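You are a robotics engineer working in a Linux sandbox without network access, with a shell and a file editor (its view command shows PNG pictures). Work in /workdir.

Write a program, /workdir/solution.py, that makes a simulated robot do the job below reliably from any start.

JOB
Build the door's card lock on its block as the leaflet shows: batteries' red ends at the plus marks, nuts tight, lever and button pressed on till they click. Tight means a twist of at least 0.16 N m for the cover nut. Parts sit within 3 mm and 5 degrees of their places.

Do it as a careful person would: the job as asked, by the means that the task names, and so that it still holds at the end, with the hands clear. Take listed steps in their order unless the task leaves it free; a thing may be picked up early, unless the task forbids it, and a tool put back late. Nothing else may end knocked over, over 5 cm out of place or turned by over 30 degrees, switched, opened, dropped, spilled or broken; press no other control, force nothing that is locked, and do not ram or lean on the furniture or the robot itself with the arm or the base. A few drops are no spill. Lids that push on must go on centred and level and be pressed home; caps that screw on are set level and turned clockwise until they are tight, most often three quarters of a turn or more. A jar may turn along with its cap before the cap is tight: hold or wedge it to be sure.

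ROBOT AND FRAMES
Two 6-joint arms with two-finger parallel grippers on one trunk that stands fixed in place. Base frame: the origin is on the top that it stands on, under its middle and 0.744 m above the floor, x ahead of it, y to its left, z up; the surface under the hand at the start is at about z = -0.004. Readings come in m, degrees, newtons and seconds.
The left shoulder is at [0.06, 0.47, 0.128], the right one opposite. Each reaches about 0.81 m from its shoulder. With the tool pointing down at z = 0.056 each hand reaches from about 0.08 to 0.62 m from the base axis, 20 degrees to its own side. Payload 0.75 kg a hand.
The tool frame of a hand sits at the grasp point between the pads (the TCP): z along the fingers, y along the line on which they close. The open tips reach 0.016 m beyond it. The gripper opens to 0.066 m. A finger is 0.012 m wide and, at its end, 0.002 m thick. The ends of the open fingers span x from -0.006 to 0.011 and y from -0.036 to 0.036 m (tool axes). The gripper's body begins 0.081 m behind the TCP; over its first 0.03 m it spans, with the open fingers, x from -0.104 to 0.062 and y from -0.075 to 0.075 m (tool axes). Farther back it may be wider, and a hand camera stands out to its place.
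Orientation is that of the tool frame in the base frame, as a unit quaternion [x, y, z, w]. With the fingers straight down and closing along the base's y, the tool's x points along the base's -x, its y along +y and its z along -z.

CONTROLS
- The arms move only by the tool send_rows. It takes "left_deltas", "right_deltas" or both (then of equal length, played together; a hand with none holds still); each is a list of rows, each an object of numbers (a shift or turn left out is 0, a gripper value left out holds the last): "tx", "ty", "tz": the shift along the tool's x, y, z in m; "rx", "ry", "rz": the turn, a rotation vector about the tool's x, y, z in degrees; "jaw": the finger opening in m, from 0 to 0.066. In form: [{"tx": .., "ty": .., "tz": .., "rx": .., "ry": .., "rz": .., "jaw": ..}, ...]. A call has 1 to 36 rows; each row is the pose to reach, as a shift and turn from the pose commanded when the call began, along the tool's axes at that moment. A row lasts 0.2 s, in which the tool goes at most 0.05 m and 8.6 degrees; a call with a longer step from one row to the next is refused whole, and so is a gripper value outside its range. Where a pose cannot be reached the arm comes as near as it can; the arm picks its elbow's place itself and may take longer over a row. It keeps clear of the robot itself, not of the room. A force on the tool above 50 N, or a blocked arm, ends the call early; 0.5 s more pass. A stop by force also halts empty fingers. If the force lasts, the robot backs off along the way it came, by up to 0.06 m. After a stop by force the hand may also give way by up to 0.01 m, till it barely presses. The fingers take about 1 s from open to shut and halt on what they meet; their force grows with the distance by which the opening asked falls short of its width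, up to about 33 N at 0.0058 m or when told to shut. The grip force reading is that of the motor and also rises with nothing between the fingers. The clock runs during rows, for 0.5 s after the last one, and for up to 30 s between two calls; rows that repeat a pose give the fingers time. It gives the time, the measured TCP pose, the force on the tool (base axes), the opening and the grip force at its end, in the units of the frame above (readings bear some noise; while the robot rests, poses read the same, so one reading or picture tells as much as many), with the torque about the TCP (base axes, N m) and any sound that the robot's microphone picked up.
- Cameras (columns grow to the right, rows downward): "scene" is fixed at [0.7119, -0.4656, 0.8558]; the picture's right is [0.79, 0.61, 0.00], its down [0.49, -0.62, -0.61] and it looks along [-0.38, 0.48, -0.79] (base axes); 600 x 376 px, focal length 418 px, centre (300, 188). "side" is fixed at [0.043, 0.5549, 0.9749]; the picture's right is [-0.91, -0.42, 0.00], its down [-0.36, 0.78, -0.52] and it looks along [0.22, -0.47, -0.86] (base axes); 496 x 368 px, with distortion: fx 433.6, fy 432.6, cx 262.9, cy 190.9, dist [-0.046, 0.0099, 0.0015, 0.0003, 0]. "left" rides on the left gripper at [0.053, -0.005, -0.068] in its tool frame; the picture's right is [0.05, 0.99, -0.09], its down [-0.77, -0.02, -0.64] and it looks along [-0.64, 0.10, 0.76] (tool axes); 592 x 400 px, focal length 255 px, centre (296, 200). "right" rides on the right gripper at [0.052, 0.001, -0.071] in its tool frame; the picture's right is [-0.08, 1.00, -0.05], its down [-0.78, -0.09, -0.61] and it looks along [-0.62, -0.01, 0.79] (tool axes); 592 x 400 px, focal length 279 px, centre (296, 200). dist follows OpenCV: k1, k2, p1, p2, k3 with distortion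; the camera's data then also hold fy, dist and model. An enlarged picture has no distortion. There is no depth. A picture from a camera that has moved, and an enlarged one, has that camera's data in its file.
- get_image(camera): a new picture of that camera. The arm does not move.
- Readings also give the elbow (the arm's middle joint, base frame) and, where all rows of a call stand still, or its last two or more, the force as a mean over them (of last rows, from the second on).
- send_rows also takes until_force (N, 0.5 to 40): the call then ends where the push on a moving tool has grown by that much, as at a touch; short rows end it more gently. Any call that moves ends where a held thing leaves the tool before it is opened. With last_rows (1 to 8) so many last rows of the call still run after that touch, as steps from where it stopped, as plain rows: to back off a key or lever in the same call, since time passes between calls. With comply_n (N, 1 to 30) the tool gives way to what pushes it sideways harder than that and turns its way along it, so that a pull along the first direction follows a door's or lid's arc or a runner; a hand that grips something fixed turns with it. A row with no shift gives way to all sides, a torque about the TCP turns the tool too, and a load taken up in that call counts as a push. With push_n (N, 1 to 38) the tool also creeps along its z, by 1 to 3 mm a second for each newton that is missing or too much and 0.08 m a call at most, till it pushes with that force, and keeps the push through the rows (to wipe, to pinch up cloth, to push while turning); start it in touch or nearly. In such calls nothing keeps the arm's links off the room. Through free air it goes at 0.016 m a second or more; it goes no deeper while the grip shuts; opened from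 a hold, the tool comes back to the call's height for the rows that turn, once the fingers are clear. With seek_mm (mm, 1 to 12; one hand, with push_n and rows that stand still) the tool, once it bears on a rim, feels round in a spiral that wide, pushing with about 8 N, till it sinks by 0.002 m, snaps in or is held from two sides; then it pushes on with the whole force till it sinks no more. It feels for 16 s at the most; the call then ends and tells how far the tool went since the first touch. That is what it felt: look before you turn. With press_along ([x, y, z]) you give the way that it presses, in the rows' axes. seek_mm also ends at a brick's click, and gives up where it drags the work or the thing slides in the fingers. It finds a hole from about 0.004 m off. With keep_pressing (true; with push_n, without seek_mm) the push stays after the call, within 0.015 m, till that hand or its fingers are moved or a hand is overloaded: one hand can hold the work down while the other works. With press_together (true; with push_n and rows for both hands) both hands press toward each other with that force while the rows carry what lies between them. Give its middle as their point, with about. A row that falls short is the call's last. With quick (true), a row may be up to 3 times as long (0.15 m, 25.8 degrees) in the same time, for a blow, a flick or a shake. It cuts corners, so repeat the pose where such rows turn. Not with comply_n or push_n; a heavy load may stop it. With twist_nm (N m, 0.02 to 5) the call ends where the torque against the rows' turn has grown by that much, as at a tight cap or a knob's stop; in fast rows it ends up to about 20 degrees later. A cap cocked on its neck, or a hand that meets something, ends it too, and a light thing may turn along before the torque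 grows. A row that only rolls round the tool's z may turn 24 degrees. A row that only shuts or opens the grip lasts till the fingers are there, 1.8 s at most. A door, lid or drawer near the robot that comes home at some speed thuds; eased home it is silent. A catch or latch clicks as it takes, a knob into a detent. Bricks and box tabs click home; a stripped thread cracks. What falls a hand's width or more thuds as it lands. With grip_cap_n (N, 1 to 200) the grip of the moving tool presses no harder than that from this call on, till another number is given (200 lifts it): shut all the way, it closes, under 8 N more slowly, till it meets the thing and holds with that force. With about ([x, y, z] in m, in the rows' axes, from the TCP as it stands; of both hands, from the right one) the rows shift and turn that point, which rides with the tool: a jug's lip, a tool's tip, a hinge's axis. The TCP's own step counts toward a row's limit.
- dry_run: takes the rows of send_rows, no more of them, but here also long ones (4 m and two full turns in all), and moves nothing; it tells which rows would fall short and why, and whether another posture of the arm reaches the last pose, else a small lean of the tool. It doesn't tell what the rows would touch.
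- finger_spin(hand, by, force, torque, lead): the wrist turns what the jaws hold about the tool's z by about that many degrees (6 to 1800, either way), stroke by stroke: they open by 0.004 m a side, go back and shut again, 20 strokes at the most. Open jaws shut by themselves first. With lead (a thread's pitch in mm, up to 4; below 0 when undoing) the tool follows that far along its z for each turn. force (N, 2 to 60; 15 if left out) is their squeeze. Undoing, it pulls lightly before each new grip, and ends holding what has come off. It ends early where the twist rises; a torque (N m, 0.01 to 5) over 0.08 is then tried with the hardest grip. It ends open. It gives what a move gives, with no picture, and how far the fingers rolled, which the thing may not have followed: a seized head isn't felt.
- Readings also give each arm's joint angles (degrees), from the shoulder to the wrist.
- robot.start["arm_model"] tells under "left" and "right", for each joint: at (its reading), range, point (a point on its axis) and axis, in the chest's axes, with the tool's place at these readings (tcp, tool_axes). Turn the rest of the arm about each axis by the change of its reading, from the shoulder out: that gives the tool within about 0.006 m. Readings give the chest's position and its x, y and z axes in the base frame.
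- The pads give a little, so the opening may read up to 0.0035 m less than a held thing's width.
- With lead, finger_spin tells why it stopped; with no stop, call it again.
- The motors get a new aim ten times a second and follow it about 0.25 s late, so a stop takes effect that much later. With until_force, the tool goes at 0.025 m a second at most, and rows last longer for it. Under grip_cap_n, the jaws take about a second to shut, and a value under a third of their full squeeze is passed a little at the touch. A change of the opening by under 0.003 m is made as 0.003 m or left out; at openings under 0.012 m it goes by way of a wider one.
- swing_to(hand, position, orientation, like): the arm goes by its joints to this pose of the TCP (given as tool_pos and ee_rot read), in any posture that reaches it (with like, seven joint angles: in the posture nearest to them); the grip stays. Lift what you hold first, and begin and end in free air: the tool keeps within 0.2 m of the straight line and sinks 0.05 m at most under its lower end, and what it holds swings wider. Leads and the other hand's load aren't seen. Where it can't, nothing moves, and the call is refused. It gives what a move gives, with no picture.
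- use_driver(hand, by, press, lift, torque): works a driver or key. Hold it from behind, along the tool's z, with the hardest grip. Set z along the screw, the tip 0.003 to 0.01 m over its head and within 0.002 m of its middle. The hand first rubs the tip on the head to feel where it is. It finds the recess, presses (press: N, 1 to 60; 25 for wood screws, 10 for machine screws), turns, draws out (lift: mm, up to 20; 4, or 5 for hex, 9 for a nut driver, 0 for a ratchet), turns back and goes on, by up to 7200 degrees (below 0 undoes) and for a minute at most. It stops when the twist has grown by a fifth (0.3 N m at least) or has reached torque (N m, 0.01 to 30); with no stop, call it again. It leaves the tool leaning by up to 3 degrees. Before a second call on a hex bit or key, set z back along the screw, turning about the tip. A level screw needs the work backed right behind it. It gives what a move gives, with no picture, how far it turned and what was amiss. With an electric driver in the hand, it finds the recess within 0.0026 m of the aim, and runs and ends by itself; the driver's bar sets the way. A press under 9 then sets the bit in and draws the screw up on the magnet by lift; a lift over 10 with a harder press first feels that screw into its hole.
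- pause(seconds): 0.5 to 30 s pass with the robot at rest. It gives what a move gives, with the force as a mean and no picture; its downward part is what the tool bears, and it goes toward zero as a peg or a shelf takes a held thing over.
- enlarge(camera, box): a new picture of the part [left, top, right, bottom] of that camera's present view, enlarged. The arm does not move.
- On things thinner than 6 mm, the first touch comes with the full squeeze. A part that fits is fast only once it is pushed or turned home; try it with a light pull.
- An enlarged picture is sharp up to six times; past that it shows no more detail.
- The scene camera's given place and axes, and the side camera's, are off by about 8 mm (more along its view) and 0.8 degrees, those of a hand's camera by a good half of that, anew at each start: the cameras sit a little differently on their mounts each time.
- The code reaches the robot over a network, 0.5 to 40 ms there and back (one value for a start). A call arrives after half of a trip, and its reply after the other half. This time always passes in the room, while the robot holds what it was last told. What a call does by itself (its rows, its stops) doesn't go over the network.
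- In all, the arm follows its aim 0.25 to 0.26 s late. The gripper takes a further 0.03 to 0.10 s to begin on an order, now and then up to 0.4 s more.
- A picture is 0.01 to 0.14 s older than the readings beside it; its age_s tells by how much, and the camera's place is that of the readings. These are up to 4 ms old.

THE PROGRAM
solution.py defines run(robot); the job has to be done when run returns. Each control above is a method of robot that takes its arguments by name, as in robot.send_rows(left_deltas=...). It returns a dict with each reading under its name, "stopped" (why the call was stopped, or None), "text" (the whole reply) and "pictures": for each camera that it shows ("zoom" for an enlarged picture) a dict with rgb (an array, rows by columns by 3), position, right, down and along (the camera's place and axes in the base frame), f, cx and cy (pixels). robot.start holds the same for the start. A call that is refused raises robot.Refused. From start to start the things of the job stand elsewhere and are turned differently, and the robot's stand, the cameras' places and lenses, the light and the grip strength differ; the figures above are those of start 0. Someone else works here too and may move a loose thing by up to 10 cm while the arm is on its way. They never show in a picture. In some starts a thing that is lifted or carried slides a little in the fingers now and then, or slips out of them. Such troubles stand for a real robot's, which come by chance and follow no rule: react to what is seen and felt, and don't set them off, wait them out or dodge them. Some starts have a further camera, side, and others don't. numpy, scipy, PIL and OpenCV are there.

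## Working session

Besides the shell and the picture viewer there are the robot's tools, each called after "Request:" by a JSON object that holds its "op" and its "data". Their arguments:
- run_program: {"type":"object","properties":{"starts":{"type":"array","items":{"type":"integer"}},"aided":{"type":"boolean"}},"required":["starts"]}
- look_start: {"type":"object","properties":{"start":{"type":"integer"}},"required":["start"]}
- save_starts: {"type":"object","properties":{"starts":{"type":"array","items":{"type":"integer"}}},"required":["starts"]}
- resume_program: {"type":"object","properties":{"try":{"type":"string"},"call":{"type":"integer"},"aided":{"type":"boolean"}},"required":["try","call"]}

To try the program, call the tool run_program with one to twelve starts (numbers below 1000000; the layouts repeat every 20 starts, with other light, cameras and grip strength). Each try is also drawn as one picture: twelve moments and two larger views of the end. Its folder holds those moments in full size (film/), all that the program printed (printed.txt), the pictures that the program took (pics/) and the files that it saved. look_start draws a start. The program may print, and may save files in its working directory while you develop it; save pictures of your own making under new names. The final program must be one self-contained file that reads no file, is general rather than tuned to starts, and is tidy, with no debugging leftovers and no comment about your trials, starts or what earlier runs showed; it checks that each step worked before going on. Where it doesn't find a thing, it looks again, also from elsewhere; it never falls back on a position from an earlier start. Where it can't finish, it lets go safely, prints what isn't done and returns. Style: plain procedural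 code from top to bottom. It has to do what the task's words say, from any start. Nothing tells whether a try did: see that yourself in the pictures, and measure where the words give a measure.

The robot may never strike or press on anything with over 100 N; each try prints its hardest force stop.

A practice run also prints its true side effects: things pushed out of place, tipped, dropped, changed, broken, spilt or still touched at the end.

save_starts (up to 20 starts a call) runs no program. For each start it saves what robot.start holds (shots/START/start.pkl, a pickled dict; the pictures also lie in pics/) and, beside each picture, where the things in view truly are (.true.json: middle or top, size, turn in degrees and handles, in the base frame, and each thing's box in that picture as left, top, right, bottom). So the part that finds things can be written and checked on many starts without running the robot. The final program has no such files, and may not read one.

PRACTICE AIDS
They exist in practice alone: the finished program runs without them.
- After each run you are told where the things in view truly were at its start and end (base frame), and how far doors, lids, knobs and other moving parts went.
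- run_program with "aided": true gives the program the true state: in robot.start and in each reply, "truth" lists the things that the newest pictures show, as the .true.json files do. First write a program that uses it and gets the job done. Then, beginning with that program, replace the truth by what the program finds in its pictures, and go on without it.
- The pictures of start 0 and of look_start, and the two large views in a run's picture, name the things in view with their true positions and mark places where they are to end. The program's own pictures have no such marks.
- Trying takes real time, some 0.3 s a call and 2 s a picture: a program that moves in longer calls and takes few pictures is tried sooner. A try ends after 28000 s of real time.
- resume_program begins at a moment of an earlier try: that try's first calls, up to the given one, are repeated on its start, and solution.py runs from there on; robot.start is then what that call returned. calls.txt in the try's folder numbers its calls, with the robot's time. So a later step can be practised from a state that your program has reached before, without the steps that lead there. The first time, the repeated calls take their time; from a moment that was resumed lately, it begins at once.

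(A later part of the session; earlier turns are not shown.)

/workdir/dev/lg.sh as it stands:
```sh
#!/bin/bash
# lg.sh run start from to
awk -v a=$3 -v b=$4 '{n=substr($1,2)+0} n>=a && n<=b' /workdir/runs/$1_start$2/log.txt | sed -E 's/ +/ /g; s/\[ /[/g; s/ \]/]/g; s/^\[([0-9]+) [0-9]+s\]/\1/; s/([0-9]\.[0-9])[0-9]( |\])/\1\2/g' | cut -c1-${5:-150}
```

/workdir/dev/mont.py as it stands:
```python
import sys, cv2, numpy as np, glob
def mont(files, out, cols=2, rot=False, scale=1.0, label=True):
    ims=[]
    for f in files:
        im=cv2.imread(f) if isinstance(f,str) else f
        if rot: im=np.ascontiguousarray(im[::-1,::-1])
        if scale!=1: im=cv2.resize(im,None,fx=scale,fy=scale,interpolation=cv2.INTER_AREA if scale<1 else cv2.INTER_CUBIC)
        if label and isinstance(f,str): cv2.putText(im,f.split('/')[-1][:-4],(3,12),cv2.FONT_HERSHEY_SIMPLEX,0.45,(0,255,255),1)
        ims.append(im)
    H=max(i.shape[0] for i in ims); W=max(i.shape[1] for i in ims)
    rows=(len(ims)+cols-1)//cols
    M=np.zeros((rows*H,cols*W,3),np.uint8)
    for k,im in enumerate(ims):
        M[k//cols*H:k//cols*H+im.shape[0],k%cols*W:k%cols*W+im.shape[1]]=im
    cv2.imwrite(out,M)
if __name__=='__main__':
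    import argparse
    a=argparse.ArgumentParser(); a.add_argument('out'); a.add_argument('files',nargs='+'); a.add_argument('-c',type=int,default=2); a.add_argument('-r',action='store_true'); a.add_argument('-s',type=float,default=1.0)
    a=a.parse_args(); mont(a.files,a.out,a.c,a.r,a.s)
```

View /workdir/v/a.png

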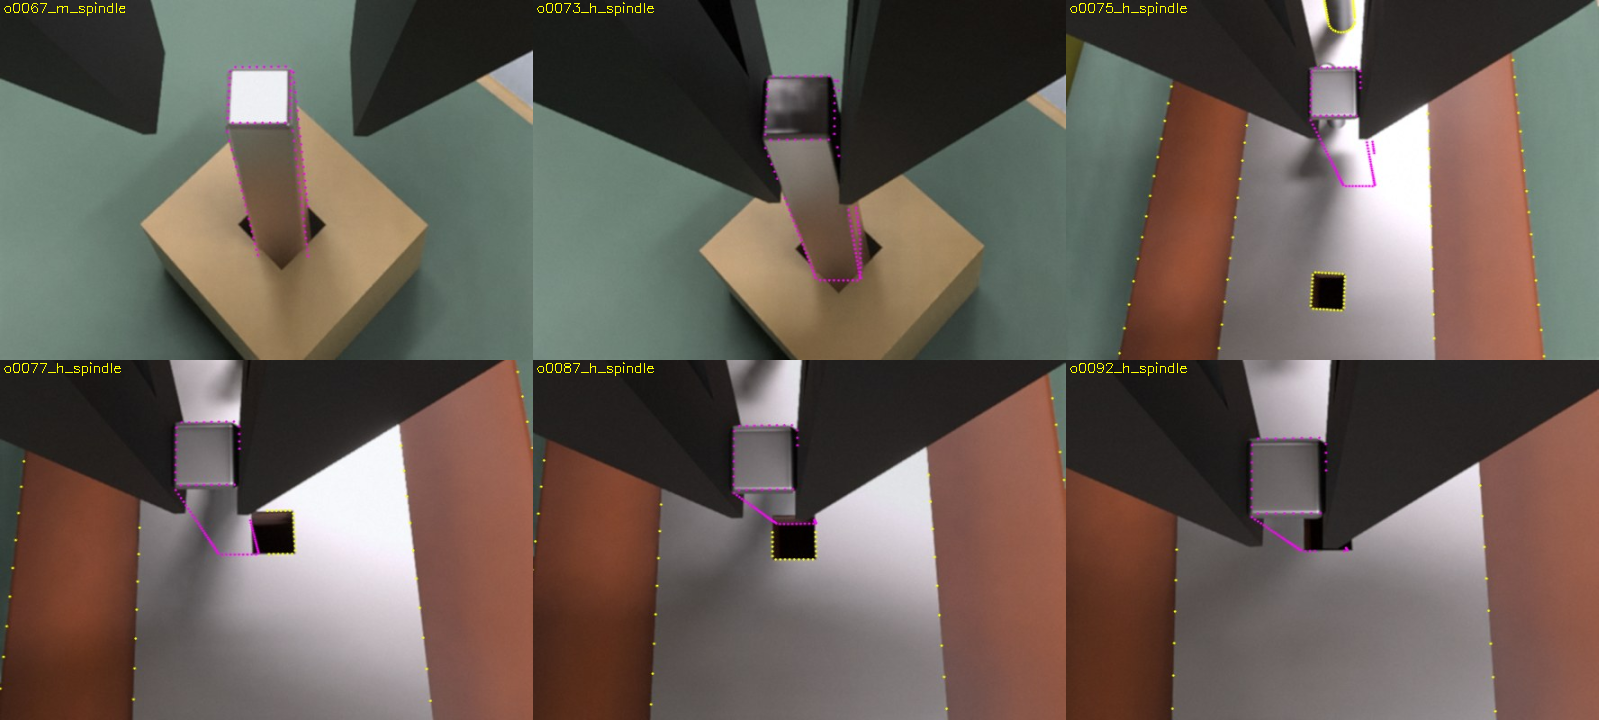

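```bash
cd /workdir && dev/lg.sh 032 61 74 140 130 | grep -v "lock share"; rm -f v/a.png; python3 dev/mont.py v/a.png runs/032_start61/o00{67,72,76,81}_*.jpg runs/032_start61/o01{34,35,36,37,38}_*.jpg -c 3 -s 0.9 2>&1 | tail -1; ls runs/032_start61/o01[0-4]*
```

```text
74 held share 0.70/0.7 open 6.7 moved [0.0 -0.1 -0.3 0.0 0.0 0.0]
75 glide err [-0.6 0.7 -1.1 -0.0 0.1 -0.0] F [1.5 -2.2 2.3] z 125.2
76 held share 0.78/0.8 open 6.7 moved [0.0 -0.0 -0.2 0.0 -0.0 0.0]
77 glide err [-0.3 0.8 0.4 -0.1 0.0 -0.0] F [2. -0.8 2.9] z 123.4
78 glide err [-0.4 1.0 -0.5 0.1 0.3 -0.0] F [-3. 5.4 0.1] z 120.0
79 feel err [0.4 -0.9 4.7 0.2 -0.3 -0.1] F [1.6 -1.1 11.] z 115.9
80 glide err [0.2 0.0 0.2 0.0 -0.1 0.2] F [0.5 -0.4 -4.6] z 126.4
81 held share 0.75/0.8 open 6.7 moved [0.1 -0.2 -0.1 0.2 0. 0.0]
82 glide err [0.3 -1.5 1.7 -0.2 -0.1 0.1] F [7.3 -8.4 1.7] z 124.5
83 glide err [-0.3 0.2 -0.1 -0.1 0.0 0.1] F [10.2 -9.9 -0.2] z 120.2
84 feel err [0.2 -0.2 4.8 -0.2 -0.1 0.1] F [1.9 -2.1 15.1] z 115.8
85 glide err [-1.0 0.2 -1.2 0.1 0.2 0.1] F [1.2 -0.6 -5.6] z 124.8
86 held share 0.76/0.8 open 6.7 moved [0.0 0.1 -0.1 -0.0 0.0 0.0]
87 glide err [-0.7 -0.2 1.6 -0.1 -0.0 0.0] F [8.9 -8.6 0.] z 124.3
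88 glide err [-0.9 0.0 -0.2 0.0 0.0 -0.0] F [-0.4 0.9 2.9] z 120.1
89 feel err [0.3 -0.5 4.9 -0.2 -0.1 -0.1] F [1.5 -3. 14.3] z 115.8
90 glide err [0.0 -0.2 -0.3 -0.0 0.0 -0.1] F [1.1 -0.7 -5.2] z 125.5
91 held share 0.73/0.7 open 6.7 moved [0.0 -0.1 -0.1 0.1 0.0 -0.0]
92 glide err [0.6 0.2 0.2 -0.0 -0.4 -0.1] F [8.7 -9.8 0.8] z 122.8
93 glide err [-0.2 -0.3 0.6 -0.1 -0.1 -0.0] F [0.1 -0.2 2.8] z 120.8
94 feel err [0.7 -0.6 5.4 -0.0 -0.1 0.1] F [0. -1.1 13.6] z 116.2
94 TROUBLE the spindle won't go into its place ['do_step', 'insert', 'enter']
95 feel err [-0.1 -1.1 0.2 0.1 0.0 -0.2] F [1.2 -0.4 -3.7] z 161.5
96 travel left err [0.3 -0.2 0.6 -0.0 -0.1 -0.1] q [75. 30. 70. -1. 80. -17.] took 5
97 held share 0.76/0.7 open 6.7 moved [-0.1 0.3 0.3 -0.3 0.1 0.0]
98 glide err [0.1 -1.1 -0.2 0.3 0.1 0.1] F [0. -1.2 4.] z 77.9
99 feel err [-0.0 -0.9 2. -0.2 0.2 0.2] F [1.2 -7.4 10.2] z 72.7
100 relax moved [-0.2 0.7 0.2 0.1 0.0 0.1] F [-2.2 4.8 -2.6]
102 feel err [0.1 0.2 -0.3 -0.0 -0.0 0.0] F [1.3 -3.3 -4.5] z 86.5
103 glide err [-0.3 0.5 0.1 -0.0 0.0 0.1] F [0.2 -1.2 -5.1] z 120.7
103 STEP 0 spindle cpu 25
103 plan spindle left w 8.0 tilt 0 direct q [74. 30. 76. 0. 73. -18.] cpu 0.0
104 travel left err [0.6 -0.1 -0.8 0.3 0.1 0.1] q [74. 28. 70. 0. 81. -18.] took 2
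105 measure spindle True share 0.6 moved [-0.2 0.5 0.1 0.1 -0.0 1.0] tilt 0.1 rest 0.1
106 glide err [0.6 -0.1 0.0 -0.2 0. -0.1] F [-0.1 -1.4 2.5] z 98.1
107 measure spindle True share 0.7 moved [-0.2 -0.4 -0.3 -0.0 0.0 0.2] tilt 0.1 rest -0.2
108 glide err [0.4 -0.2 -0.6 0.0 -0.2 0.1] F [0.2 -1.1 3.7] z 71.0
110 feel err [-0.2 -0.3 1.5 -0.1 -0.0 0.1] F [0.8 -2.1 -5.1] z 83.3
111 glide err [-0.1 1.8 1.0 0.1 0.0 0.0] F [-0.1 -1. -5.] z 120.4
112 held share 0.69/0.8 open 6.7 moved [-0.2 0.1 0.2 0.2 0.4 0.1]
113 travel left err [0.8 0.0 -1.1 -0.1 -0.1 0.0] q [45. 23. 75. 0. 80. -47.] took 4
114 held share 0.78/0.7 open 6.7 moved [0.0 0.1 0.0 -0.1 0.0 0.0]
115 glide err [0.4 -0.1 0.5 -0.2 -0.3 0.1] F [1. -0.6 3.8] z 124.8
116 held share 0.81/0.8 open 6.7 moved [-0.0 0.0 0.0 -0. 0.0 0.0]
117 glide err [0.2 0.2 -1.0 0.1 -0.0 -0.1] F [0.1 -0.7 2.5] z 120.0
118 glide err [-0.6 -0.1 0.0 -0.0 0.2 -0.1] F [1. -1.5 3.2] z 118.7
119 feel err [-0.1 0.0 0.3 -0.0 0.1 0.1] F [1.2 -1.1 3.4] z 109.6
120 feel err [-0.1 -0.4 1.1 -0.0 0.1 0.1] F [0.9 -1.3 2.7] z 97.4
121 PRESS 3 err [-0.4 -0.4 -1.3 0.3 0.0 -0.1] F [3.2 -4.3 7.]
122 relax moved [-0.1 0.2 0.9 0.0 -0.0 -0.0] F [-4.1 4.3 -3.1]
124 feel err [0.8 -0.5 0.4 0.2 0.0 0.0] F [2.1 -1.7 -5.3] z 110.4
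125 glide err [0.8 -0.7 0.3 0. -0. 0.0] F [1.7 -2.5 -4.] z 136.7
126 SEATED spindle share 0.78/0.8 score 0.7 off [0.1 -0.0 -0.0 -0.0 0.1 0.0] at [-54.9 0.1 -20.0 -0.1 -0.0 0.0] False
126 STEP 1 cassette cpu 26
126 plan cassette left w 44.0 tilt 16 direct q [1. 34. 79. -0. 76. 3.] cpu 0.8
127 travel left err [-0.4 -1.0 0.3 -0.0 0.1 -0.2] q [1. 31. 76. -0. 83. 3.] took 9
128 measure cassette True share 0.5 moved [-0.5 0.4 -0.1 0.5 -1.1 -1.0] tilt 25.5 rest -0.5
129 glide err [0.5 0.0 -0.1 0.4 0.1 -0.1] F [1.3 -0.6 3.7] z 47.5
130 measure cassette True share 0.5 moved [-0.2 0.1 -0.1 0.2 -0.0 0.6] tilt 25.5 rest -0.6
131 glide err [-1.5 0.1 -1.9 0.0 0.3 0.5] F [3.2 -0.3 2.7] z 19.9
132 glide err [0.9 0.7 -1. -0.1 -0.3 0.0] F [-8.1 -0.4 0.3] z 20.9
133 glide err [2.0 0.8 0.7 -0.1 -0.4 -0.1] F [-6.6 1.6 0.2] z 22.7
134 glide err [-1.6 0.7 -1.7 -0.1 0.3 0.2] F [6.4 0.5 1.3] z 20.1
136 feel err [1.1 0.1 2.3 0.0 -0.4 -0.2] F [3.3 0.2 -6.1] z 35.0
137 glide err [0.0 0.1 2.6 0.0 -0.2 -0.2] F [1.6 1.7 -5.7] z 73.6
138 held share 0.74/0.7 open 42.2 moved [-0.2 0.0 -0.4 0.4 0.1 -0.3]
138 TROUBLE the cassette can't be put in as it is held ['do_step', 'insert', 'seat_for_held']
139 feel err [0.0 1.0 0.9 0.0 -0. 0.0] F [3. -0.3 -5.4] z 119.5
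140 travel left err [1.5 -1.3 0.8 -0. -0.7 -0.1] q [2. 31. 80. -1. 78. 4.] took 3

runs/032_start61/o0105_m_spindle.jpg
runs/032_start61/o0107_m_spindle.jpg
runs/032_start61/o0112_h_spindle.jpg
runs/032_start61/o0114_h_spindle.jpg
runs/032_start61/o0116_h_spindle.jpg
runs/032_start61/o0126_c.jpg
runs/032_start61/o0126_c_spindle.jpg
runs/032_start61/o0128_m_cassette.jpg
runs/032_start61/o0130_m_cassette.jpg
runs/032_start61/o0138_h_cassette.jpg
runs/032_start61/o0141_h_cassette.jpg
runs/032_start61/o0149_m_cassette.jpg
```

```bash
cd /workdir && rm -f v/a.png; python3 dev/mont.py v/a.png runs/032_start61/o00{67,72,76,81}_*.jpg runs/032_start61/o01{12,16}_*.jpg -c 3 -s 0.9; dev/lg.sh 032 62 97 112 130 | grep -v "lock share"
```

```text
97 held share 0.75/0.8 open 6.8 moved [-0.0 0.0 -0.0 -0.1 -0.0 -0.1]
98 glide err [-0.7 0.7 -0.0 -0.0 0.2 0.2] F [11.4 -14.6 1.2] z 123.8
99 held share 0.70/0.7 open 6.8 moved [0.0 0.2 -0.0 -0.1 0. -0.1]
100 glide err [0.2 0.5 0.9 -0.2 0.1 0.1] F [11.3 -13.9 0.7] z 121.5
101 glide err [0.0 0.7 -0.6 0.0 -0.2 0.1] F [-3.8 2.9 -0.2] z 117.6
102 feel err [-0.2 -0.3 -0.7 0.0 -0.0 -0.1] F [-1.5 4. 0.8] z 108.0
103 feel err [0.0 -0.4 1.4 -0.1 0.0 -0.1] F [1.7 -1.8 3.5] z 97.2
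104 PRESS 3 err [0.4 -0.4 0.8 -0.1 0.0 -0.0] F [3.5 -5.2 9.3]
105 relax moved [-0.2 0.2 0. 0.0 0.0 -0.0] F [1.4 -1.3 -0.8]
107 feel err [-0.4 0.4 -0.8 0.0 -0.0 -0.2] F [0.2 0. -5.1] z 109.9
108 glide err [-0.7 0.9 -0.6 -0.1 0.0 -0.2] F [0.4 -1.1 -5.3] z 135.2
109 SEATED spindle share 0.74/0.8 score 0.5 off [0. -0.0 4.4 0.5 0.0 -0.1] at [-54.9 -0. -15.5 -0.0 0.5 -0.1] False
109 TROUBLE the spindle does not sit as it should ['do_step', 'check_seated']
111 feel err [-0.7 0.6 1.3 0.4 -0.0 0.0] F [-9.8 13.2 -5.5] z 181.7
111 STEP 0 spindle cpu 26
111 plan spindle left w 8.0 tilt -16 direct q [52. 37. 60. 8. 70. 143.] cpu 0.2
112 travel left err [0.2 -1.1 0.7 -0.1 -0.1 0.1] q [52. 37. 51. 8. 79. 144.] took 2
```

View /workdir/v/a.png

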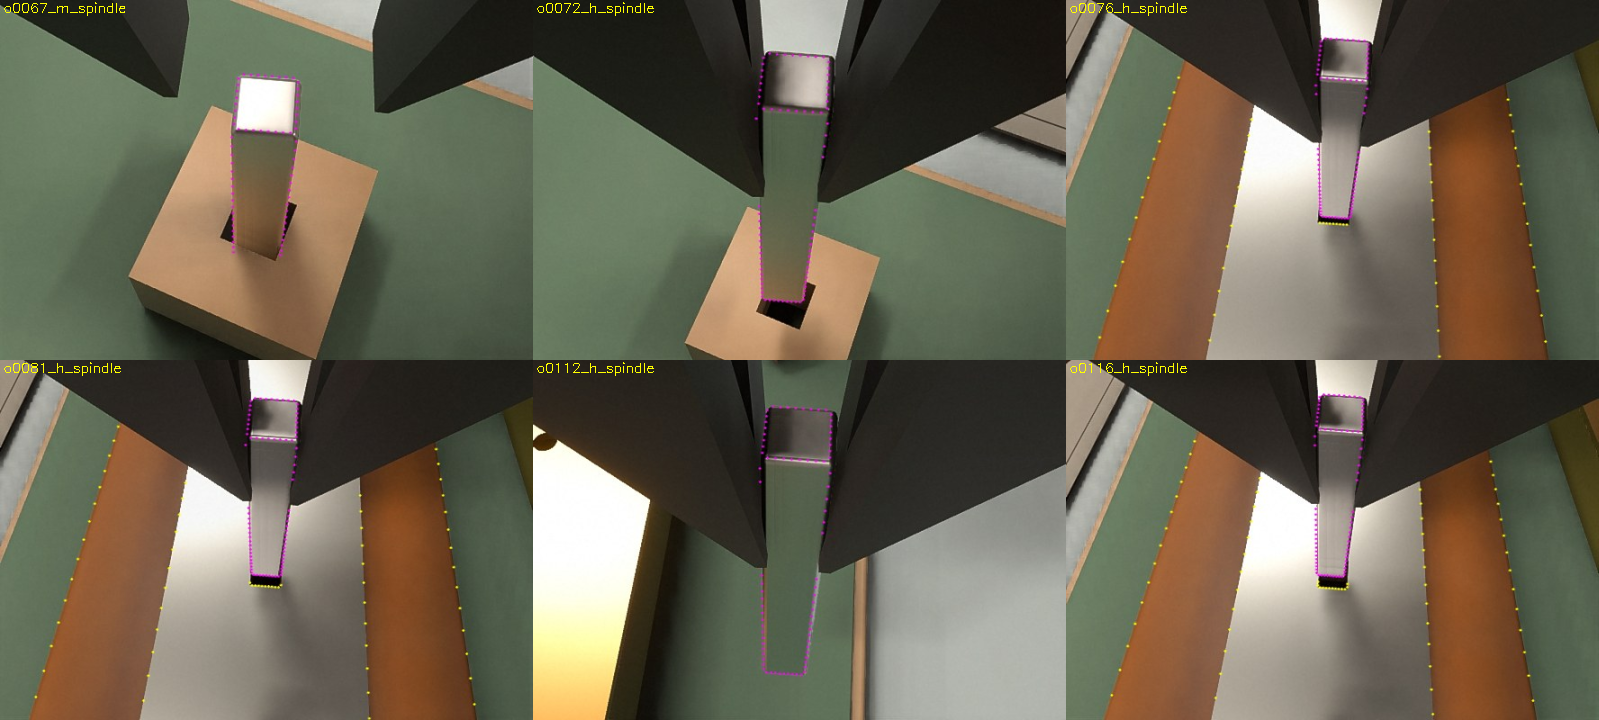

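```bash
cd /workdir && rm -f v/a.png; python3 dev/mont.py v/a.png runs/032_start62/o0109_c_spindle.jpg runs/032_start62/o0113_m*.jpg $(ls runs/032_start62/o02[01]*_h_wheel.jpg | sed -n '3p;4p') runs/032_start65/o0148_c_bush.jpg $(ls runs/032_start65/o01[34]*_h_bush.jpg | tail -1) -c 3 -s 0.9; dev/lg.sh 032 62 113 116 130; dev/lg.sh 032 62 195 216 130 | grep -v "glide";  dev/lg.sh 032 65 140 148 130
```

```text
113 measure spindle True share 0.4 moved [0.3 -0.4 -0.5 -0.2 -0.0 -0.2] tilt 0.3 rest 29.9
114 glide err [-0.7 0.0 0.6 0.1 0.1 -0.2] F [2. -3.2 3.5] z 126.8
115 measure spindle True share 0.5 moved [-1.6 -0.1 -0.5 -0.0 1.2 0.0] tilt 1.3 rest 29.2
116 glide err [0.4 -0.1 0. -0.2 -0.0 0.1] F [0.8 -1.7 3.4] z 100.3
195 travel left err [2.5 -0.8 1.6 -0.0 -0.4 -0.3] q [43. 15. 102. 15. 66. -111.] took 12
196 measure wheel True share 0.7 moved [0.4 -0.1 0.5 0.5 1.3 -0.2] tilt 0.3 rest 0.7
198 measure wheel True share 0.6 moved [0.1 0.0 -0.2 -0. -0.0 0.0] tilt 0.2 rest 0.4
201 feel err [-0.5 1.5 -1.7 0.3 0.0 -0.1] F [-0.2 0.8 -4.7] z 34.1
203 held share 0.50/0.5 open 29.3 moved [-0.0 0.0 -0.0 -0.0 -0.0 -0.3]
204 travel left err [-0.7 -0.2 0.3 -0.2 0.2 0.0] q [55. 35. 57. -2. 71. 2.] took 7
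205 held share 0.63/0.6 open 29.3 moved [0.0 0. -0.0 -0.0 -0.0 -0.0]
205 lock share 0.65/0.6 trim [-0.0 -0.1 0.4 0.0 -0.0 0.1]
207 held share 0.61/0.6 open 29.3 moved [0.0 0. -0.0 0.0 0.0 -0.0]
207 lock share 0.67/0.0 trim [0.1 0.0 0.0 0.0 0. -0.0]
210 feel err [0.9 -1.5 5.5 -0.6 -0.4 -0.0] F [4.1 -4.6 9.1] z 116.6
212 held share 0.60/0.6 open 29.3 moved [-0. -0.0 -0.0 -0. 0.0 -0.0]
212 lock share 0.65/0.0 trim [-0.1 0.0 0.0 -0. 0.0 -0.0]
215 feel err [1.2 -0.3 5.6 -0.4 -0.4 0.2] F [7.5 -12.9 2.3] z 116.7
140 glide err [-0.0 0.2 0.0 0.2 -0.0 -0.1] F [-2. 1. 1.9] z 110.9
141 feel err [0.6 0.0 1.0 0.1 -0.0 -0.1] F [1.1 0.5 2.3] z 102.4
142 feel err [0.5 -0.0 0.1 -0.1 -0.2 -0.0] F [-0.6 0.4 3.1] z 70.5
143 PRESS 3 err [-0.3 -0.4 -0.0 -0.2 0.2 -0.0] F [-3.9 1.5 6.3]
144 relax moved [0.4 -0.0 0.2 -0.1 -0.0 -0.0] F [-0.3 1.5 0.]
146 feel err [0.2 -1.8 1.4 -0.5 -0.0 -0.4] F [0.5 0.4 -5.8] z 86.5
147 glide err [-0.6 -1.9 1.7 -0.5 -0.0 -0.8] F [0. -0.8 -4.8] z 132.3
148 lock share 0.65/0.6 trim [0.0 0.0 0.2 0.0 -0. 0.0]
148 SEATED bush share 0.00/0.0 score 0.0 off [0. 0. 0. 0. 0. 0.] at [-102. 0. 0. 0. 0. 60.] False
148 TROUBLE the bush is not where it was put ['do_step', 'check_seated']
```

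View /workdir/v/a.png

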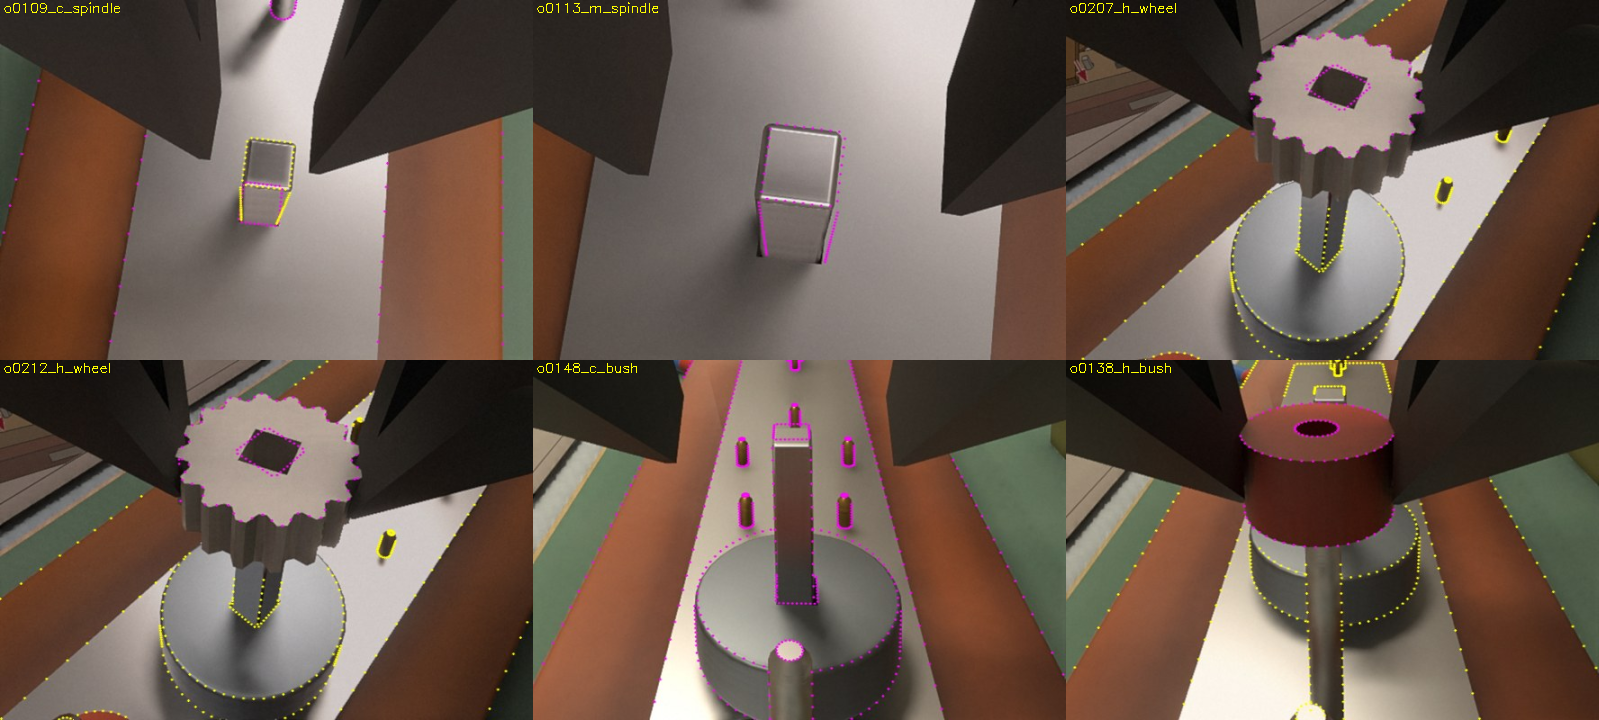

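```bash
cd /workdir && grep -n "STEP 1[12]" runs/032_start6[012]/log.txt | cut -c1-80; dev/lg.sh 032 60 560 660 170 | awk '/STEP 12/{f=1} f' | grep -v "lock share\|held share\|relax" | tail -42
```

```text
runs/032_start60/log.txt:391:[412 740s] STEP 11 nut cpu 66
runs/032_start60/log.txt:494:[589 1035s] STEP 12 nut cpu 70
runs/032_start60/log.txt:554:[661 1186s] STEP 12 nut cpu 76
runs/032_start60/log.txt:577:[680 1222s] STEP 12 nut cpu 79
runs/032_start60/log.txt:592:[715 1282s] STEP 12 nut cpu 104
runs/032_start61/log.txt:430:[444 790s] STEP 11 nut cpu 58
runs/032_start61/log.txt:530:[581 1009s] STEP 11 nut cpu 61
runs/032_start61/log.txt:546:[595 1033s] STEP 11 nut cpu 63
runs/032_start61/log.txt:598:[681 1163s] STEP 11 nut cpu 73
runs/032_start62/log.txt:450:[471 815s] STEP 11 nut cpu 60
runs/032_start62/log.txt:519:[674 1116s] STEP 12 nut cpu 64
runs/032_start62/log.txt:522:[676 1122s] STEP 12 nut cpu 66
runs/032_start62/log.txt:524:[676 1122s] STEP 12 nut cpu 68
runs/032_start62/log.txt:526:[676 1122s] STEP 12 nut cpu 70
594 glide err [-0. 0.6 0.0 0.1 0.1 -0.1] F [0.6 -0.8 4.] z 10.2
596 feel err [0.9 0.3 -0.8 0. 0.2 -0.3] F [-0.2 0.4 -6.7] z 21.4
597 glide err [0.9 0.0 -0.6 -0.0 0.0 -0.1] F [0.3 1.4 -5.6] z 56.8
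599 travel right err [-2.9 -1.4 -0.7 0.0 0.6 -0.3] q [82. 40. 69. -32. 84. 116.] took 7
601 glide err [0.0 1. -0.2 0.1 0.4 0.4] F [-0.9 -0.8 2.7] z 31.4
602 feel err [1.1 -0.5 -0.2 -0.0 -0.1 0.0] F [0.4 1.8 1.9] z 23.9
605 feel err [0.8 1.0 1.3 0.2 -0.2 -0.0] F [0.4 2.1 -5.9] z 39.4
606 glide err [0.2 0.8 0.5 0.2 -0.1 -0.3] F [1.5 2.1 -4.3] z 73.9
606 plan nut left w 20.0 tilt 0 direct q [69. 35. 77. 4. 65. -137.] cpu 0.0
607 travel right err [0.8 -1.0 1.4 -0.4 -0.0 0.1] q [11. -24. 116. 1. 86. -9.] took 6
608 travel left err [1.9 -3.6 5.0 -0.5 -0.0 0.0] q [69. 32. 72. 4. 73. -137.] took 7
609 measure nut True share 0.4 moved [3.4 -1.2 0.3 0.0 -0.0 -0.] tilt 0.0 rest 0.4
610 glide err [1. -1.1 3.3 -0.7 -0.0 -0.1] F [0.3 -1.5 3.3] z 48.2
611 measure nut True share 0.4 moved [-0.4 0.3 -0.0 -0.0 -0. -0.] tilt 0.0 rest 0.3
612 glide err [0.3 0.0 2.1 -0.2 0.1 -0.2] F [0.5 -2. 3.5] z 25.0
613 glide err [-0.4 0.2 0.3 -0.2 0.1 0.2] F [0.3 -1.6 2.9] z 23.1
615 feel err [-1.6 4.8 -8.3 1.3 0.4 -0.0] F [-0.5 -0.7 -5.4] z 24.1
616 glide err [-1.3 4.4 -8.3 1.2 0.4 0.3] F [1.2 -1.6 -5.4] z 51.7
619 travel left err [0.8 -1.4 -0.5 -0.1 -0.1 0.1] q [40. 17. 86. 3. 73. 74.] took 11
621 glide err [0. -0.4 -0.8 0.1 0.0 -0.1] F [0.7 -0.7 2.1] z 112.5
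623 glide err [-0.2 -0.6 0.6 -0.0 0.1 0.1] F [1.4 -0.8 3.] z 111.1
624 glide err [0.0 -0.2 1.3 -0.0 0.1 -0.0] F [1.2 -0.7 3.] z 109.4
625 feel err [0.7 2.0 -0.4 -0.0 0.2 0.3] F [0.1 -0.5 3.1] z 99.2
627 stroke end q6 -158 nut in tool [4. 0.4 17.4] open 17.7 F [10. -9. -0.9] [0.0 0.0 0.0 0.0 0. 0.0 0.0 0. 0.0 -0.0 0.0 0.1 0.2]
631 glide err [-1.5 1.1 -0.7 0.1 0.2 0.7] F [-2.3 1.1 -3.7] z 100.8
632 glide err [-0.3 1.4 -0.6 0.0 0.1 0.1] F [-0.2 0.7 -3.3] z 100.9
633 glide err [-0.9 0.0 -0.2 0.2 0.0 -0.1] F [-1.1 0. -3.6] z 101.2
634 nut share 0.7 [-137.7 1.1 32.0]
636 reply send_rows {'twist_nm': 0.18} stopped in row 17 (left hand): the torque grew by the amount asked; the commanded pose is now the measured one stopped in row 17 (l
636 stroke end q6 66 nut in tool [3.5 -0.1 19.4] open 18.2 F [1. -0.2 0.3] []
641 glide err [-2.6 1.7 -2.0 0.0 -0.0 -0.1] F [8.7 -7.6 0.1] z 99.2
642 glide err [-0.8 1.5 0.5 0.1 -0.2 -0.1] F [-6.4 5. -2.4] z 101.8
643 glide err [-0.2 1.4 0.9 -0.0 -0.4 0.] F [-7.4 5.2 -1.9] z 102.2
644 glide err [0.1 1.0 1.2 0.0 -0.3 0.2] F [-7. 5.9 -0.9] z 102.5
645 nut share 0.6 [-138.0 1.1 31.7]
648 stroke end q6 -157 nut in tool [4.0 0.1 21.1] open 18.6 F [8. -8. 1.4] []
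652 glide err [0.2 -0.1 -0.8 -0.2 0.1 -0.0] F [-7.1 5.9 -1.9] z 99.8
653 nut share 0.5 [-137.9 0.9 31.1]
655 reply send_rows {'twist_nm': 0.18} stopped in row 18 (left hand): the torque grew by the amount asked; the commanded pose is now the measured one stopped in row 18 (l
655 stroke end q6 60 nut in tool [2.1 -0.1 19.6] open 18.9 F [1.5 -0.4 -0.3] []
659 nut share 0.3 [-137.9 0.9 30.5]
659 TROUBLE the nut is not on its stud ['do_step', 'tighten', 'reach_back']
```

```bash
cd /workdir && dev/lg.sh 032 61 400 580 190 | awk '/STEP 11/{f=1} f' | grep -v "lock share\|held share\|relax\|glide" | head -50
```

```text
444 STEP 11 nut cpu 58
444 plan nut right w 20.0 tilt 0 direct q [28. 2. 133. -0. 43. 34.] cpu 0.1
445 travel left err [-0.5 0.4 -1.2 0.1 0.7 -0.0] q [12. -23. 116. 0. 86. -10.] took 6
446 travel right err [0.4 0.0 -0.4 0.0 0.1 0.1] q [28. -5. 129. -0. 54. 33.] took 3
447 measure nut True share 0.6 moved [-1.4 0.9 0.1 0.5 0.8 0.] tilt 0.0 rest 0.2
449 measure nut True share 0.5 moved [-0.4 0.1 0.1 0.0 -0.0 -0.] tilt 0.0 rest 0.4
455 feel err [-1.2 -1.3 -0.8 -0. -0.1 -0.1] F [0.7 0.4 -5.8] z 25.4
458 travel right err [0.1 -0.6 -0.2 -0.0 -0.1 0.2] q [51. 37. 53. 0. 88. -140.] took 8
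464 feel err [-0. 0.0 5.0 0.3 -0.2 0.0] F [6.4 7.1 -0.1] z 108.6
469 feel err [0.2 0.8 1.2 0.2 -0.2 0.1] F [4.6 6. 11.] z 105.0
472 stroke end q6 157 nut in tool [2.1 -0.2 18.6] open 18.0 F [9.3 11.8 -0.1] []
477 nut share 0.7 [135.1 0.6 33.6]
479 reply send_rows {'twist_nm': 0.18} stopped in row 9 (right hand): the torque grew by the amount asked; the commanded pose is now the measured one stopped in row 9 (right hand): the torqu
479 stroke end q6 -123 nut in tool [2.1 -0.0 18.2] open 18.2 F [4.5 4.6 5.1] []
486 nut share 0.6 [135.1 0.4 33.7]
488 reply send_rows {'twist_nm': 0.18} stopped in row 22 (right hand): the torque grew by the amount asked; the commanded pose is now the measured one stopped in row 22 (right hand): the tor
488 stroke end q6 -37 nut in tool [3.1 0.0 19.5] open 18.2 F [3.6 5.6 5.1] []
496 nut share 0.7 [135.3 0.4 33.7]
498 reply send_rows {'twist_nm': 0.18} stopped in row 17 (right hand): the torque grew by the amount asked; the commanded pose is now the measured one stopped in row 17 (right hand): the tor
498 stroke end q6 -73 nut in tool [3.9 -0.1 20.5] open 18.2 F [2.2 4. 3.5] []
504 nut share 0.7 [135.1 0.6 33.2]
506 reply send_rows {'twist_nm': 0.18} stopped in row 7 (right hand): the torque grew by the amount asked; the commanded pose is now the measured one stopped in row 7 (right hand): the torqu
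506 stroke end q6 -134 nut in tool [5.0 -0.1 19.0] open 18.0 F [5.1 6.9 6.3] []
512 nut share 0.6 [135.1 0.4 33.0]
514 reply send_rows {'twist_nm': 0.18} stopped in row 14 (right hand): the torque grew by the amount asked; the commanded pose is now the measured one stopped in row 14 (right hand): the tor
514 stroke end q6 -86 nut in tool [2.3 -0.1 18.7] open 18.7 F [3.6 5.2 6.] []
520 nut share 0.6 [135.2 0.3 32.8]
522 reply send_rows {'twist_nm': 0.18} stopped in row 4 (right hand): the torque grew by the amount asked; the commanded pose is now the measured one stopped in row 4 (right hand): the torqu
522 stroke end q6 -156 nut in tool [3.7 -0.1 19.5] open 18.7 F [4.6 6.4 6.6] []
528 nut share 0.3 [135.7 0.2 31.8]
531 stroke end q6 158 nut in tool [3.7 0.0 19.1] open 18.7 F [4.3 4.8 -3.7] []
539 nut share 0.7 [135.3 0.3 32.3]
541 reply send_rows {'twist_nm': 0.18} stopped in row 12 (right hand): the torque grew by the amount asked; the commanded pose is now the measured one stopped in row 12 (right hand): the tor
541 stroke end q6 -106 nut in tool [2.7 -0.1 20.6] open 18.7 F [4.4 6.4 7.3] []
547 nut share 0.7 [135.1 0.1 32.0]
549 reply send_rows {'twist_nm': 0.18} stopped in row 12 (right hand): the torque grew by the amount asked; the commanded pose is now the measured one stopped in row 12 (right hand): the tor
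549 stroke end q6 -114 nut in tool [2.8 -0.2 21.3] open 18.5 F [3.6 4.8 6.9] []
555 nut share 0.7 [135.4 0.3 31.9]
557 reply send_rows {'twist_nm': 0.18} stopped in row 17 (right hand): the torque grew by the amount asked; the commanded pose is now the measured one stopped in row 17 (right hand): the tor
557 stroke end q6 -65 nut in tool [3.4 -0.1 20.1] open 18.5 F [4.4 4.5 6.2] []
563 nut share 0.7 [135.1 0.3 31.8]
565 reply send_rows {'twist_nm': 0.18} stopped in row 14 (right hand): the torque grew by the amount asked; the commanded pose is now the measured one stopped in row 14 (right hand): the tor
565 stroke end q6 -93 nut in tool [3.6 -0.2 21.3] open 18.7 F [1.6 2.2 4.4] []
571 nut share 0.6 [135.2 0.3 31.6]
573 reply send_rows {'twist_nm': 0.18} stopped in row 10 (right hand): the torque grew by the amount asked; the commanded pose is now the measured one stopped in row 10 (right hand): the tor
573 stroke end q6 -125 nut in tool [4.0 -0.3 20.3] open 18.2 F [3.8 5.2 5.6] []
579 nut share 0.6 [135.3 0.2 31.6]
579 TROUBLE the nut won't get tight ['do_step', 'tighten']
```

```bash
cd /workdir && dev/lg.sh 032 60 655 680 170; rm -f v/a.png; python3 dev/mont.py v/a.png runs/032_start60/o06{34,45,53,59}_n.jpg $(ls runs/032_start60/o06[67]*.jpg | head -5) -c 3 -s 0.8
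```

```text
655 reply send_rows {'twist_nm': 0.18} stopped in row 18 (left hand): the torque grew by the amount asked; the commanded pose is now the measured one stopped in row 18 (l
655 stroke end q6 60 nut in tool [2.1 -0.1 19.6] open 18.9 F [1.5 -0.4 -0.3] []
659 nut share 0.3 [-137.9 0.9 30.5]
659 TROUBLE the nut is not on its stud ['do_step', 'tighten', 'reach_back']
661 feel err [0.1 -0.2 -1.3 0.0 0.0 0.4] F [1.1 -0.4 -4.4] z 143.1
661 STEP 12 nut cpu 76
661 plan nut left w 20.0 tilt 0 direct q [39. 18. 89. 3. 70. 73.] cpu 0.0
662 travel left err [-0.3 -0.1 -1.5 0.0 0.2 0.1] q [39. 16. 83. 4. 78. 73.] took 5
663 measure nut True share 0.7 moved [0.3 0.0 1.1 -0.2 0.3 -0.] tilt 0.4 rest 77.5
664 glide err [0.7 -0.7 0.9 0.1 0.0 -0.2] F [1.7 -1.7 3.9] z 123.0
665 measure nut True share 0.7 moved [-0.0 0.2 0.0 -0.1 0.2 -0.] tilt 0.6 rest 77.5
666 glide err [-0.4 0.4 0.8 -0.4 -0.2 -0.0] F [1.4 -1.8 3.7] z 101.0
668 feel err [-3.5 -0.6 -8.1 0.7 0.7 -0.0] F [-3. 0.7 -17.6] z 105.0
669 glide err [-7.2 -5.9 -16.2 0.7 1.5 -1.] F [0.6 -6.8 -20.] z 124.7
670 held share 0.28/0.3 open 18.9 moved [-0.5 0.0 0.3 -0.2 -3.7 -1.2]
671 travel left err [-3.2 -3.1 -2.2 0.7 0.7 -0.1] q [41. 21. 80. 3. 81. -17.] took 5
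672 held share 0.36/0.4 open 18.9 moved [-0.0 0.1 0.4 -0.3 0.1 -0.1]
672 lock share 0.12/0.1 trim [0. 0. 0. 0. 0. 0.]
673 travel left err [-0.5 -0.2 -5.6 0.3 0.2 -0.1] q [45. 14. 91. 4. 76. -13.] took 3
674 held share 0.38/0.7 open 18.6 moved [0.6 0.1 0.1 -0.3 3.6 -3.2]
674 lock share 0.05/0.0 trim [0. 0. 0. 0. 0. 0.]
675 travel left err [-0.6 -3.1 -0.4 -0.2 -0.1 -0.1] q [48. 8. 98. 5. 71. -14.] took 2
676 held share 0.36/0.6 open 18.6 moved [0.8 0.1 0.1 -0.4 5.7 1.5]
676 lock share 0.02/0.0 trim [0. 0. 0. 0. 0. 0.]
676 TROUBLE the lock can't be made out ['do_step', 'insert', 'come_over']
677 feel err [-0.8 0.8 -0.8 0.0 0.2 -0.6] F [4.9 -8.3 -22.4] z 173.1
678 reply send_rows {} stopped in row 14 (left hand): the held thing left the tool; the commanded pose is now the measured one stopped in row 14 (left hand): the held thi
680 feel err [-0.6 2.6 8.2 -0.7 -0.5 0.4] F [0. -0.1 -4.1] z 149.2
680 STEP 12 nut cpu 79
```

View /workdir/v/a.png

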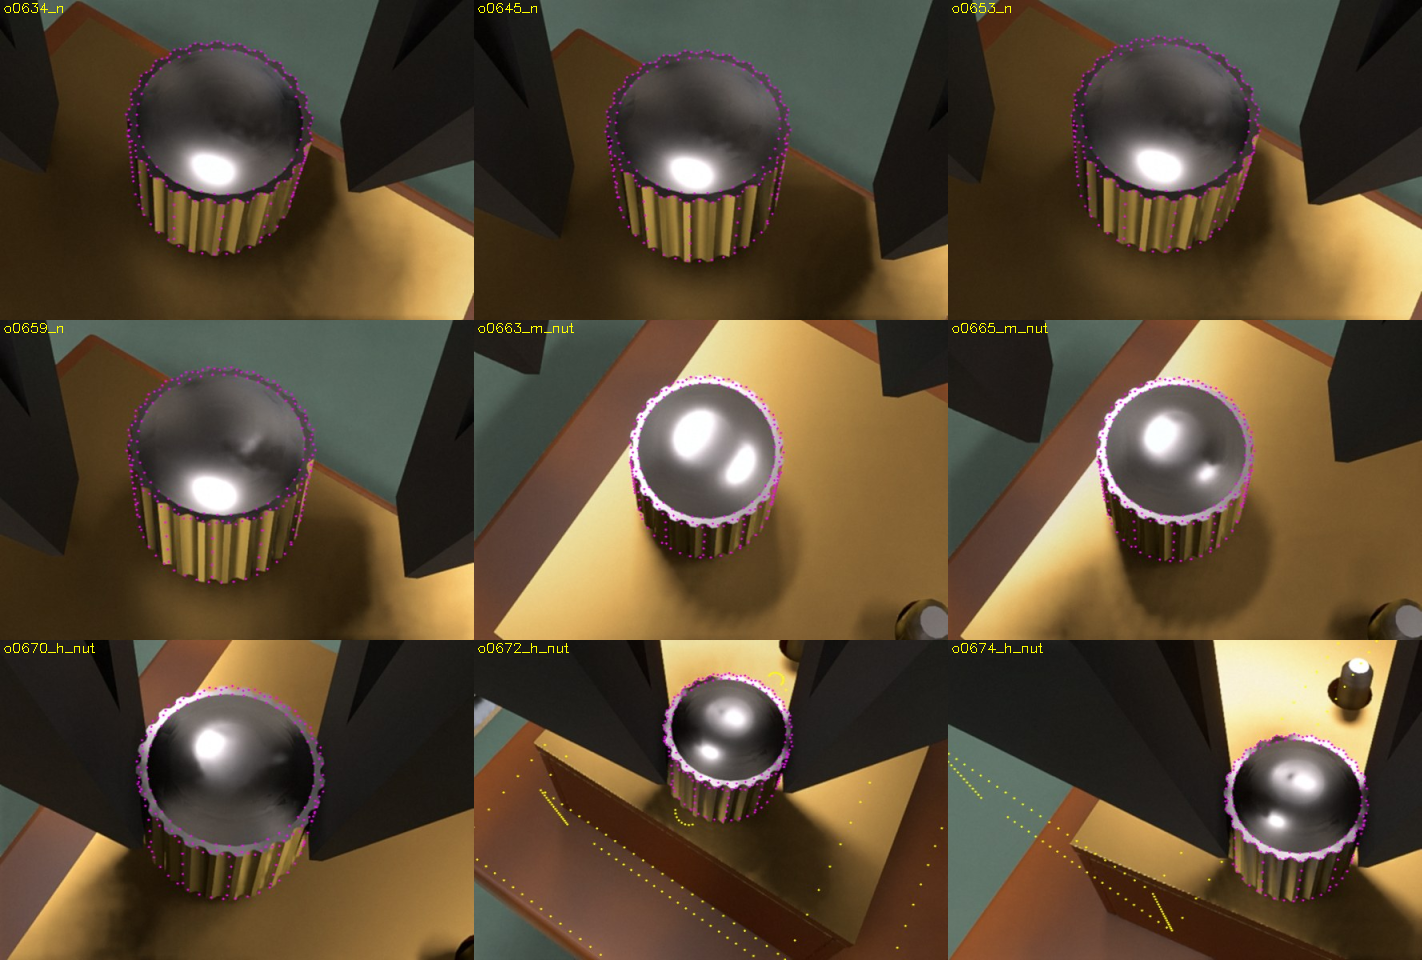

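```bash
cd /workdir && dev/lg.sh 032 64 415 444 130 | grep -v "relax"; grep SEATED runs/032_start64/log.txt | sed -E 's/ +/ /g' | cut -c1-150; rm -f v/a.png; python3 dev/mont.py v/a.png $(ls runs/032_start64/o04[123]*_h_cover.jpg | tail -7 | head -6) -c 3 -s 0.9
```

```text
415 held share 0.67/0.6 open 35.3 moved [0.7 0.0 -0.1 -0.3 -0. -0.1]
416 travel right err [-1.5 -0.4 -2.3 0.1 -0.2 -0.1] q [50. 22. 73. 19. 69. 134.] took 3
417 held share 0.68/0.6 open 35.3 moved [0.0 0.1 -0.0 -0.2 0.0 -0.0]
417 lock share 0.48/0.4 trim [-0.7 -0.1 -0.1 -0.1 0.2 0.1]
418 glide err [-0.6 -0.3 0.0 -0.1 0.0 -0.2] F [-9.9 -8.7 -5.5] z 169.5
419 glide err [3.7 0.6 1.2 0.2 -0.1 -0.1] F [1.3 0.7 1.5] z 130.6
420 held share 0.70/0.7 open 35.3 moved [0.0 0.0 -0.0 -0.1 0.0 -0.0]
420 lock share 0.77/0.0 trim [0.2 0.0 -0.0 0. -0.0 0.0]
421 glide err [-0.6 0. 3.3 0.4 -0.2 0.2] F [13.9 13.1 -0.6] z 129.6
422 glide err [-1.4 0.1 -3.6 -0.2 0.3 0.2] F [-9.2 -8.8 -3.9] z 120.2
423 feel err [1.5 0.0 0.4 -0.2 0.0 -0.1] F [3.6 2.8 0.5] z 114.8
424 glide err [0.8 -0.5 0.6 -0.1 0.1 -0.3] F [13.8 13.3 -1.1] z 115.0
425 held share 0.69/0.6 open 35.3 moved [0. 0.0 -0.0 -0.0 0.0 -0.0]
425 lock share 0.43/0.0 trim [0.1 0. 0.1 0. -0.0 0.0]
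426 glide err [-0.0 -0.3 0.8 0.0 0.1 0.0] F [13.8 12.3 -0.5] z 113.6
427 glide err [-0.6 0.2 1.8 0.0 0.0 0.0] F [10.7 10.5 -1.9] z 113.4
428 feel err [0.5 3.3 11.7 1.2 -0.4 -0.1] F [0.6 -1. 11.5] z 109.6
429 glide err [-0.0 0.7 -0.4 0.0 0.0 0.2] F [-6.1 -5.6 -5.1] z 113.9
430 held share 0.66/0.6 open 35.3 moved [-0.3 0.0 -0.3 -0.2 -0.7 0.0]
430 lock share 0.55/0.0 trim [0.2 0.0 0.2 0. -0.0 0.0]
431 glide err [-0.0 0.7 0.2 -0.1 -0.0 0.1] F [13.2 12.5 -0.7] z 112.7
432 glide err [-0.4 0.2 0.1 -0.0 -0.0 0.1] F [13.1 14.1 -2.4] z 111.4
433 feel err [1.5 2.7 12.2 1.7 -0.6 -0.1] F [0.6 -0.9 12.3] z 109.8
434 glide err [0.0 0.7 2.9 0.2 -0.3 -0.0] F [-8.1 -8.3 -4.2] z 117.0
435 held share 0.57/0.6 open 35.3 moved [-1.0 0.0 -0.1 -0.0 -1.7 0.0]
435 lock share 0.64/0.0 trim [0.0 0. 0.1 -0. -0. 0.0]
436 glide err [-1.2 -0.5 -1.9 0.0 0.0 -0.0] F [13.3 12.5 -2.5] z 110.5
437 glide err [0.5 -0.4 2. 0.2 -0.0 0.2] F [-10. -9.3 -4.4] z 113.2
438 feel err [1.9 2.9 12.2 1.4 -0.4 -0.1] F [4.5 0.4 13.7] z 109.8
439 glide err [1.5 1.1 -4.0 -0.1 0.2 0.1] F [-10. -10.4 -2.2] z 110.0
440 held share 0.70/0.7 open 35.3 moved [-0.0 -0. 0.0 0.0 -0.0 -0.0]
440 lock share 0.73/0.0 trim [0.2 0.0 0.1 0. -0.0 0.0]
441 glide err [-0.0 -0.6 -2.0 -0.2 0.1 -0.0] F [13. 11.6 -1.9] z 110.4
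442 glide err [-0.8 0.5 -0.5 -0.0 0.2 -0.0] F [12.9 11.3 -0.8] z 110.7
443 feel err [1.4 3.0 12.1 1.5 -0.5 -0.1] F [-1.6 -1.5 12.] z 109.8
443 TROUBLE the cover won't go into its place ['do_step', 'insert', 'enter']
444 feel err [-0.3 -0.9 0.7 -0.2 -0.0 0.0] F [1.6 1.6 -6.8] z 155.6
[89 179s] SEATED spindle share 0.71/0.75 score 0.72 off [ 0.13 -0.08 -0.02 -0.02 -0. 0.97] at [ -54.91 0.13 -20.02 0.03 -0. -179.03] False
[113 221s] SEATED cassette share 0.75/0.78 score 0.67 off [ 0.53 -0.27 -0.02 0.03 0.38 -0.25] at [-54.61 0.64 -0.03 -0.38 0.03 0.72] False
[137 267s] SEATED bush share 0.66/0.70 score 0.72 off [-0.49 0.2 -0.05 -0.08 -0.12 0. ] at [-102.23 -0.48 -0.05 0.01 -0.17 105. ] False
[162 310s] SEATED wheel share 0.66/0.67 score 0.85 off [ 0.25 -0.48 -0.05 0.11 0.07 1.27] at [ -54.42 0.35 11.93 -0.14 -0.1 -177.76] False
[187 359s] SEATED motor share 0.64/0.64 score 0.61 off [ 0.7 -0.16 -0.03 0.11 0.16 -0.29] at [-11.8 0.69 -0.03 -0.15 0.12 -0.29] False
[212 399s] SEATED circuit share 0.76/0.78 score 0.69 off [ 0.76 -0.67 0.16 0.06 0.11 -0.05] at [24.71 0.71 0.16 -0.1 0.07 -0.05] False
[238 442s] SEATED holder share 0.68/0.68 score 0.71 off [-0.6 -0.07 -0.16 -0.16 0.15 0.02] at [87.04 -0.61 -0.16 -0.16 -0.15 0.02] False
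[267 489s] SEATED battery share 0.42/0.75 score 0.74 off [ 0.06 -0.18 7. 1.63 -0.06 -0.03] at [ 87.22 -0.55 9.84 2.31 -0. 179.98] False
[283 513s] SEATED battery share 0.27/0.70 score 0.71 off [ 1.22 -1.21 4.12 1.21 -0.08 0.14] at [ 88.31 0.55 6.96 -1.64 -0. -179.83] False
[296 533s] SEATED battery share 0.47/0.69 score 0.71 off [-0.09 -1.18 2.65 -0.83 -0.21 -0.38] at [ 88.2 -0.76 5.49 -1.56 0. 179.63] False
[310 555s] SEATED battery share 0.69/0.73 score 0.71 off [-0.27 -0.11 -0.09 -0.07 -0.16 0.66] at [ 87.13 -0.87 2.75 0.36 0. -179.32] False
[336 596s] SEATED battery share 0.26/0.74 score 0.73 off [ 1.53 -0.18 6.17 -0. -0.16 0.05] at [87.3 18.72 8.96 0. -0.16 0.07] False
[347 612s] SEATED battery share 0.64/0.70 score 0.58 off [ 0.5 -0.34 0.12 0.03 -0.16 -0.08] at [87.39 17.68 2.91 -0. -0.13 -0.06] False
[373 661s] SEATED battery share 0.40/0.78 score 0.73 off [ 0.3 0.21 3.07 -1.73 -0.27 0.1 ] at [ 86.84 -18.09 5.96 0. -1.89 0.12] False
[385 680s] SEATED battery share 0.72/0.76 score 0.74 off [ 0.34 0.55 -0.2 0. -0.16 0.23] at [ 86.5 -18.02 2.68 0. -0.16 0.25] False
```

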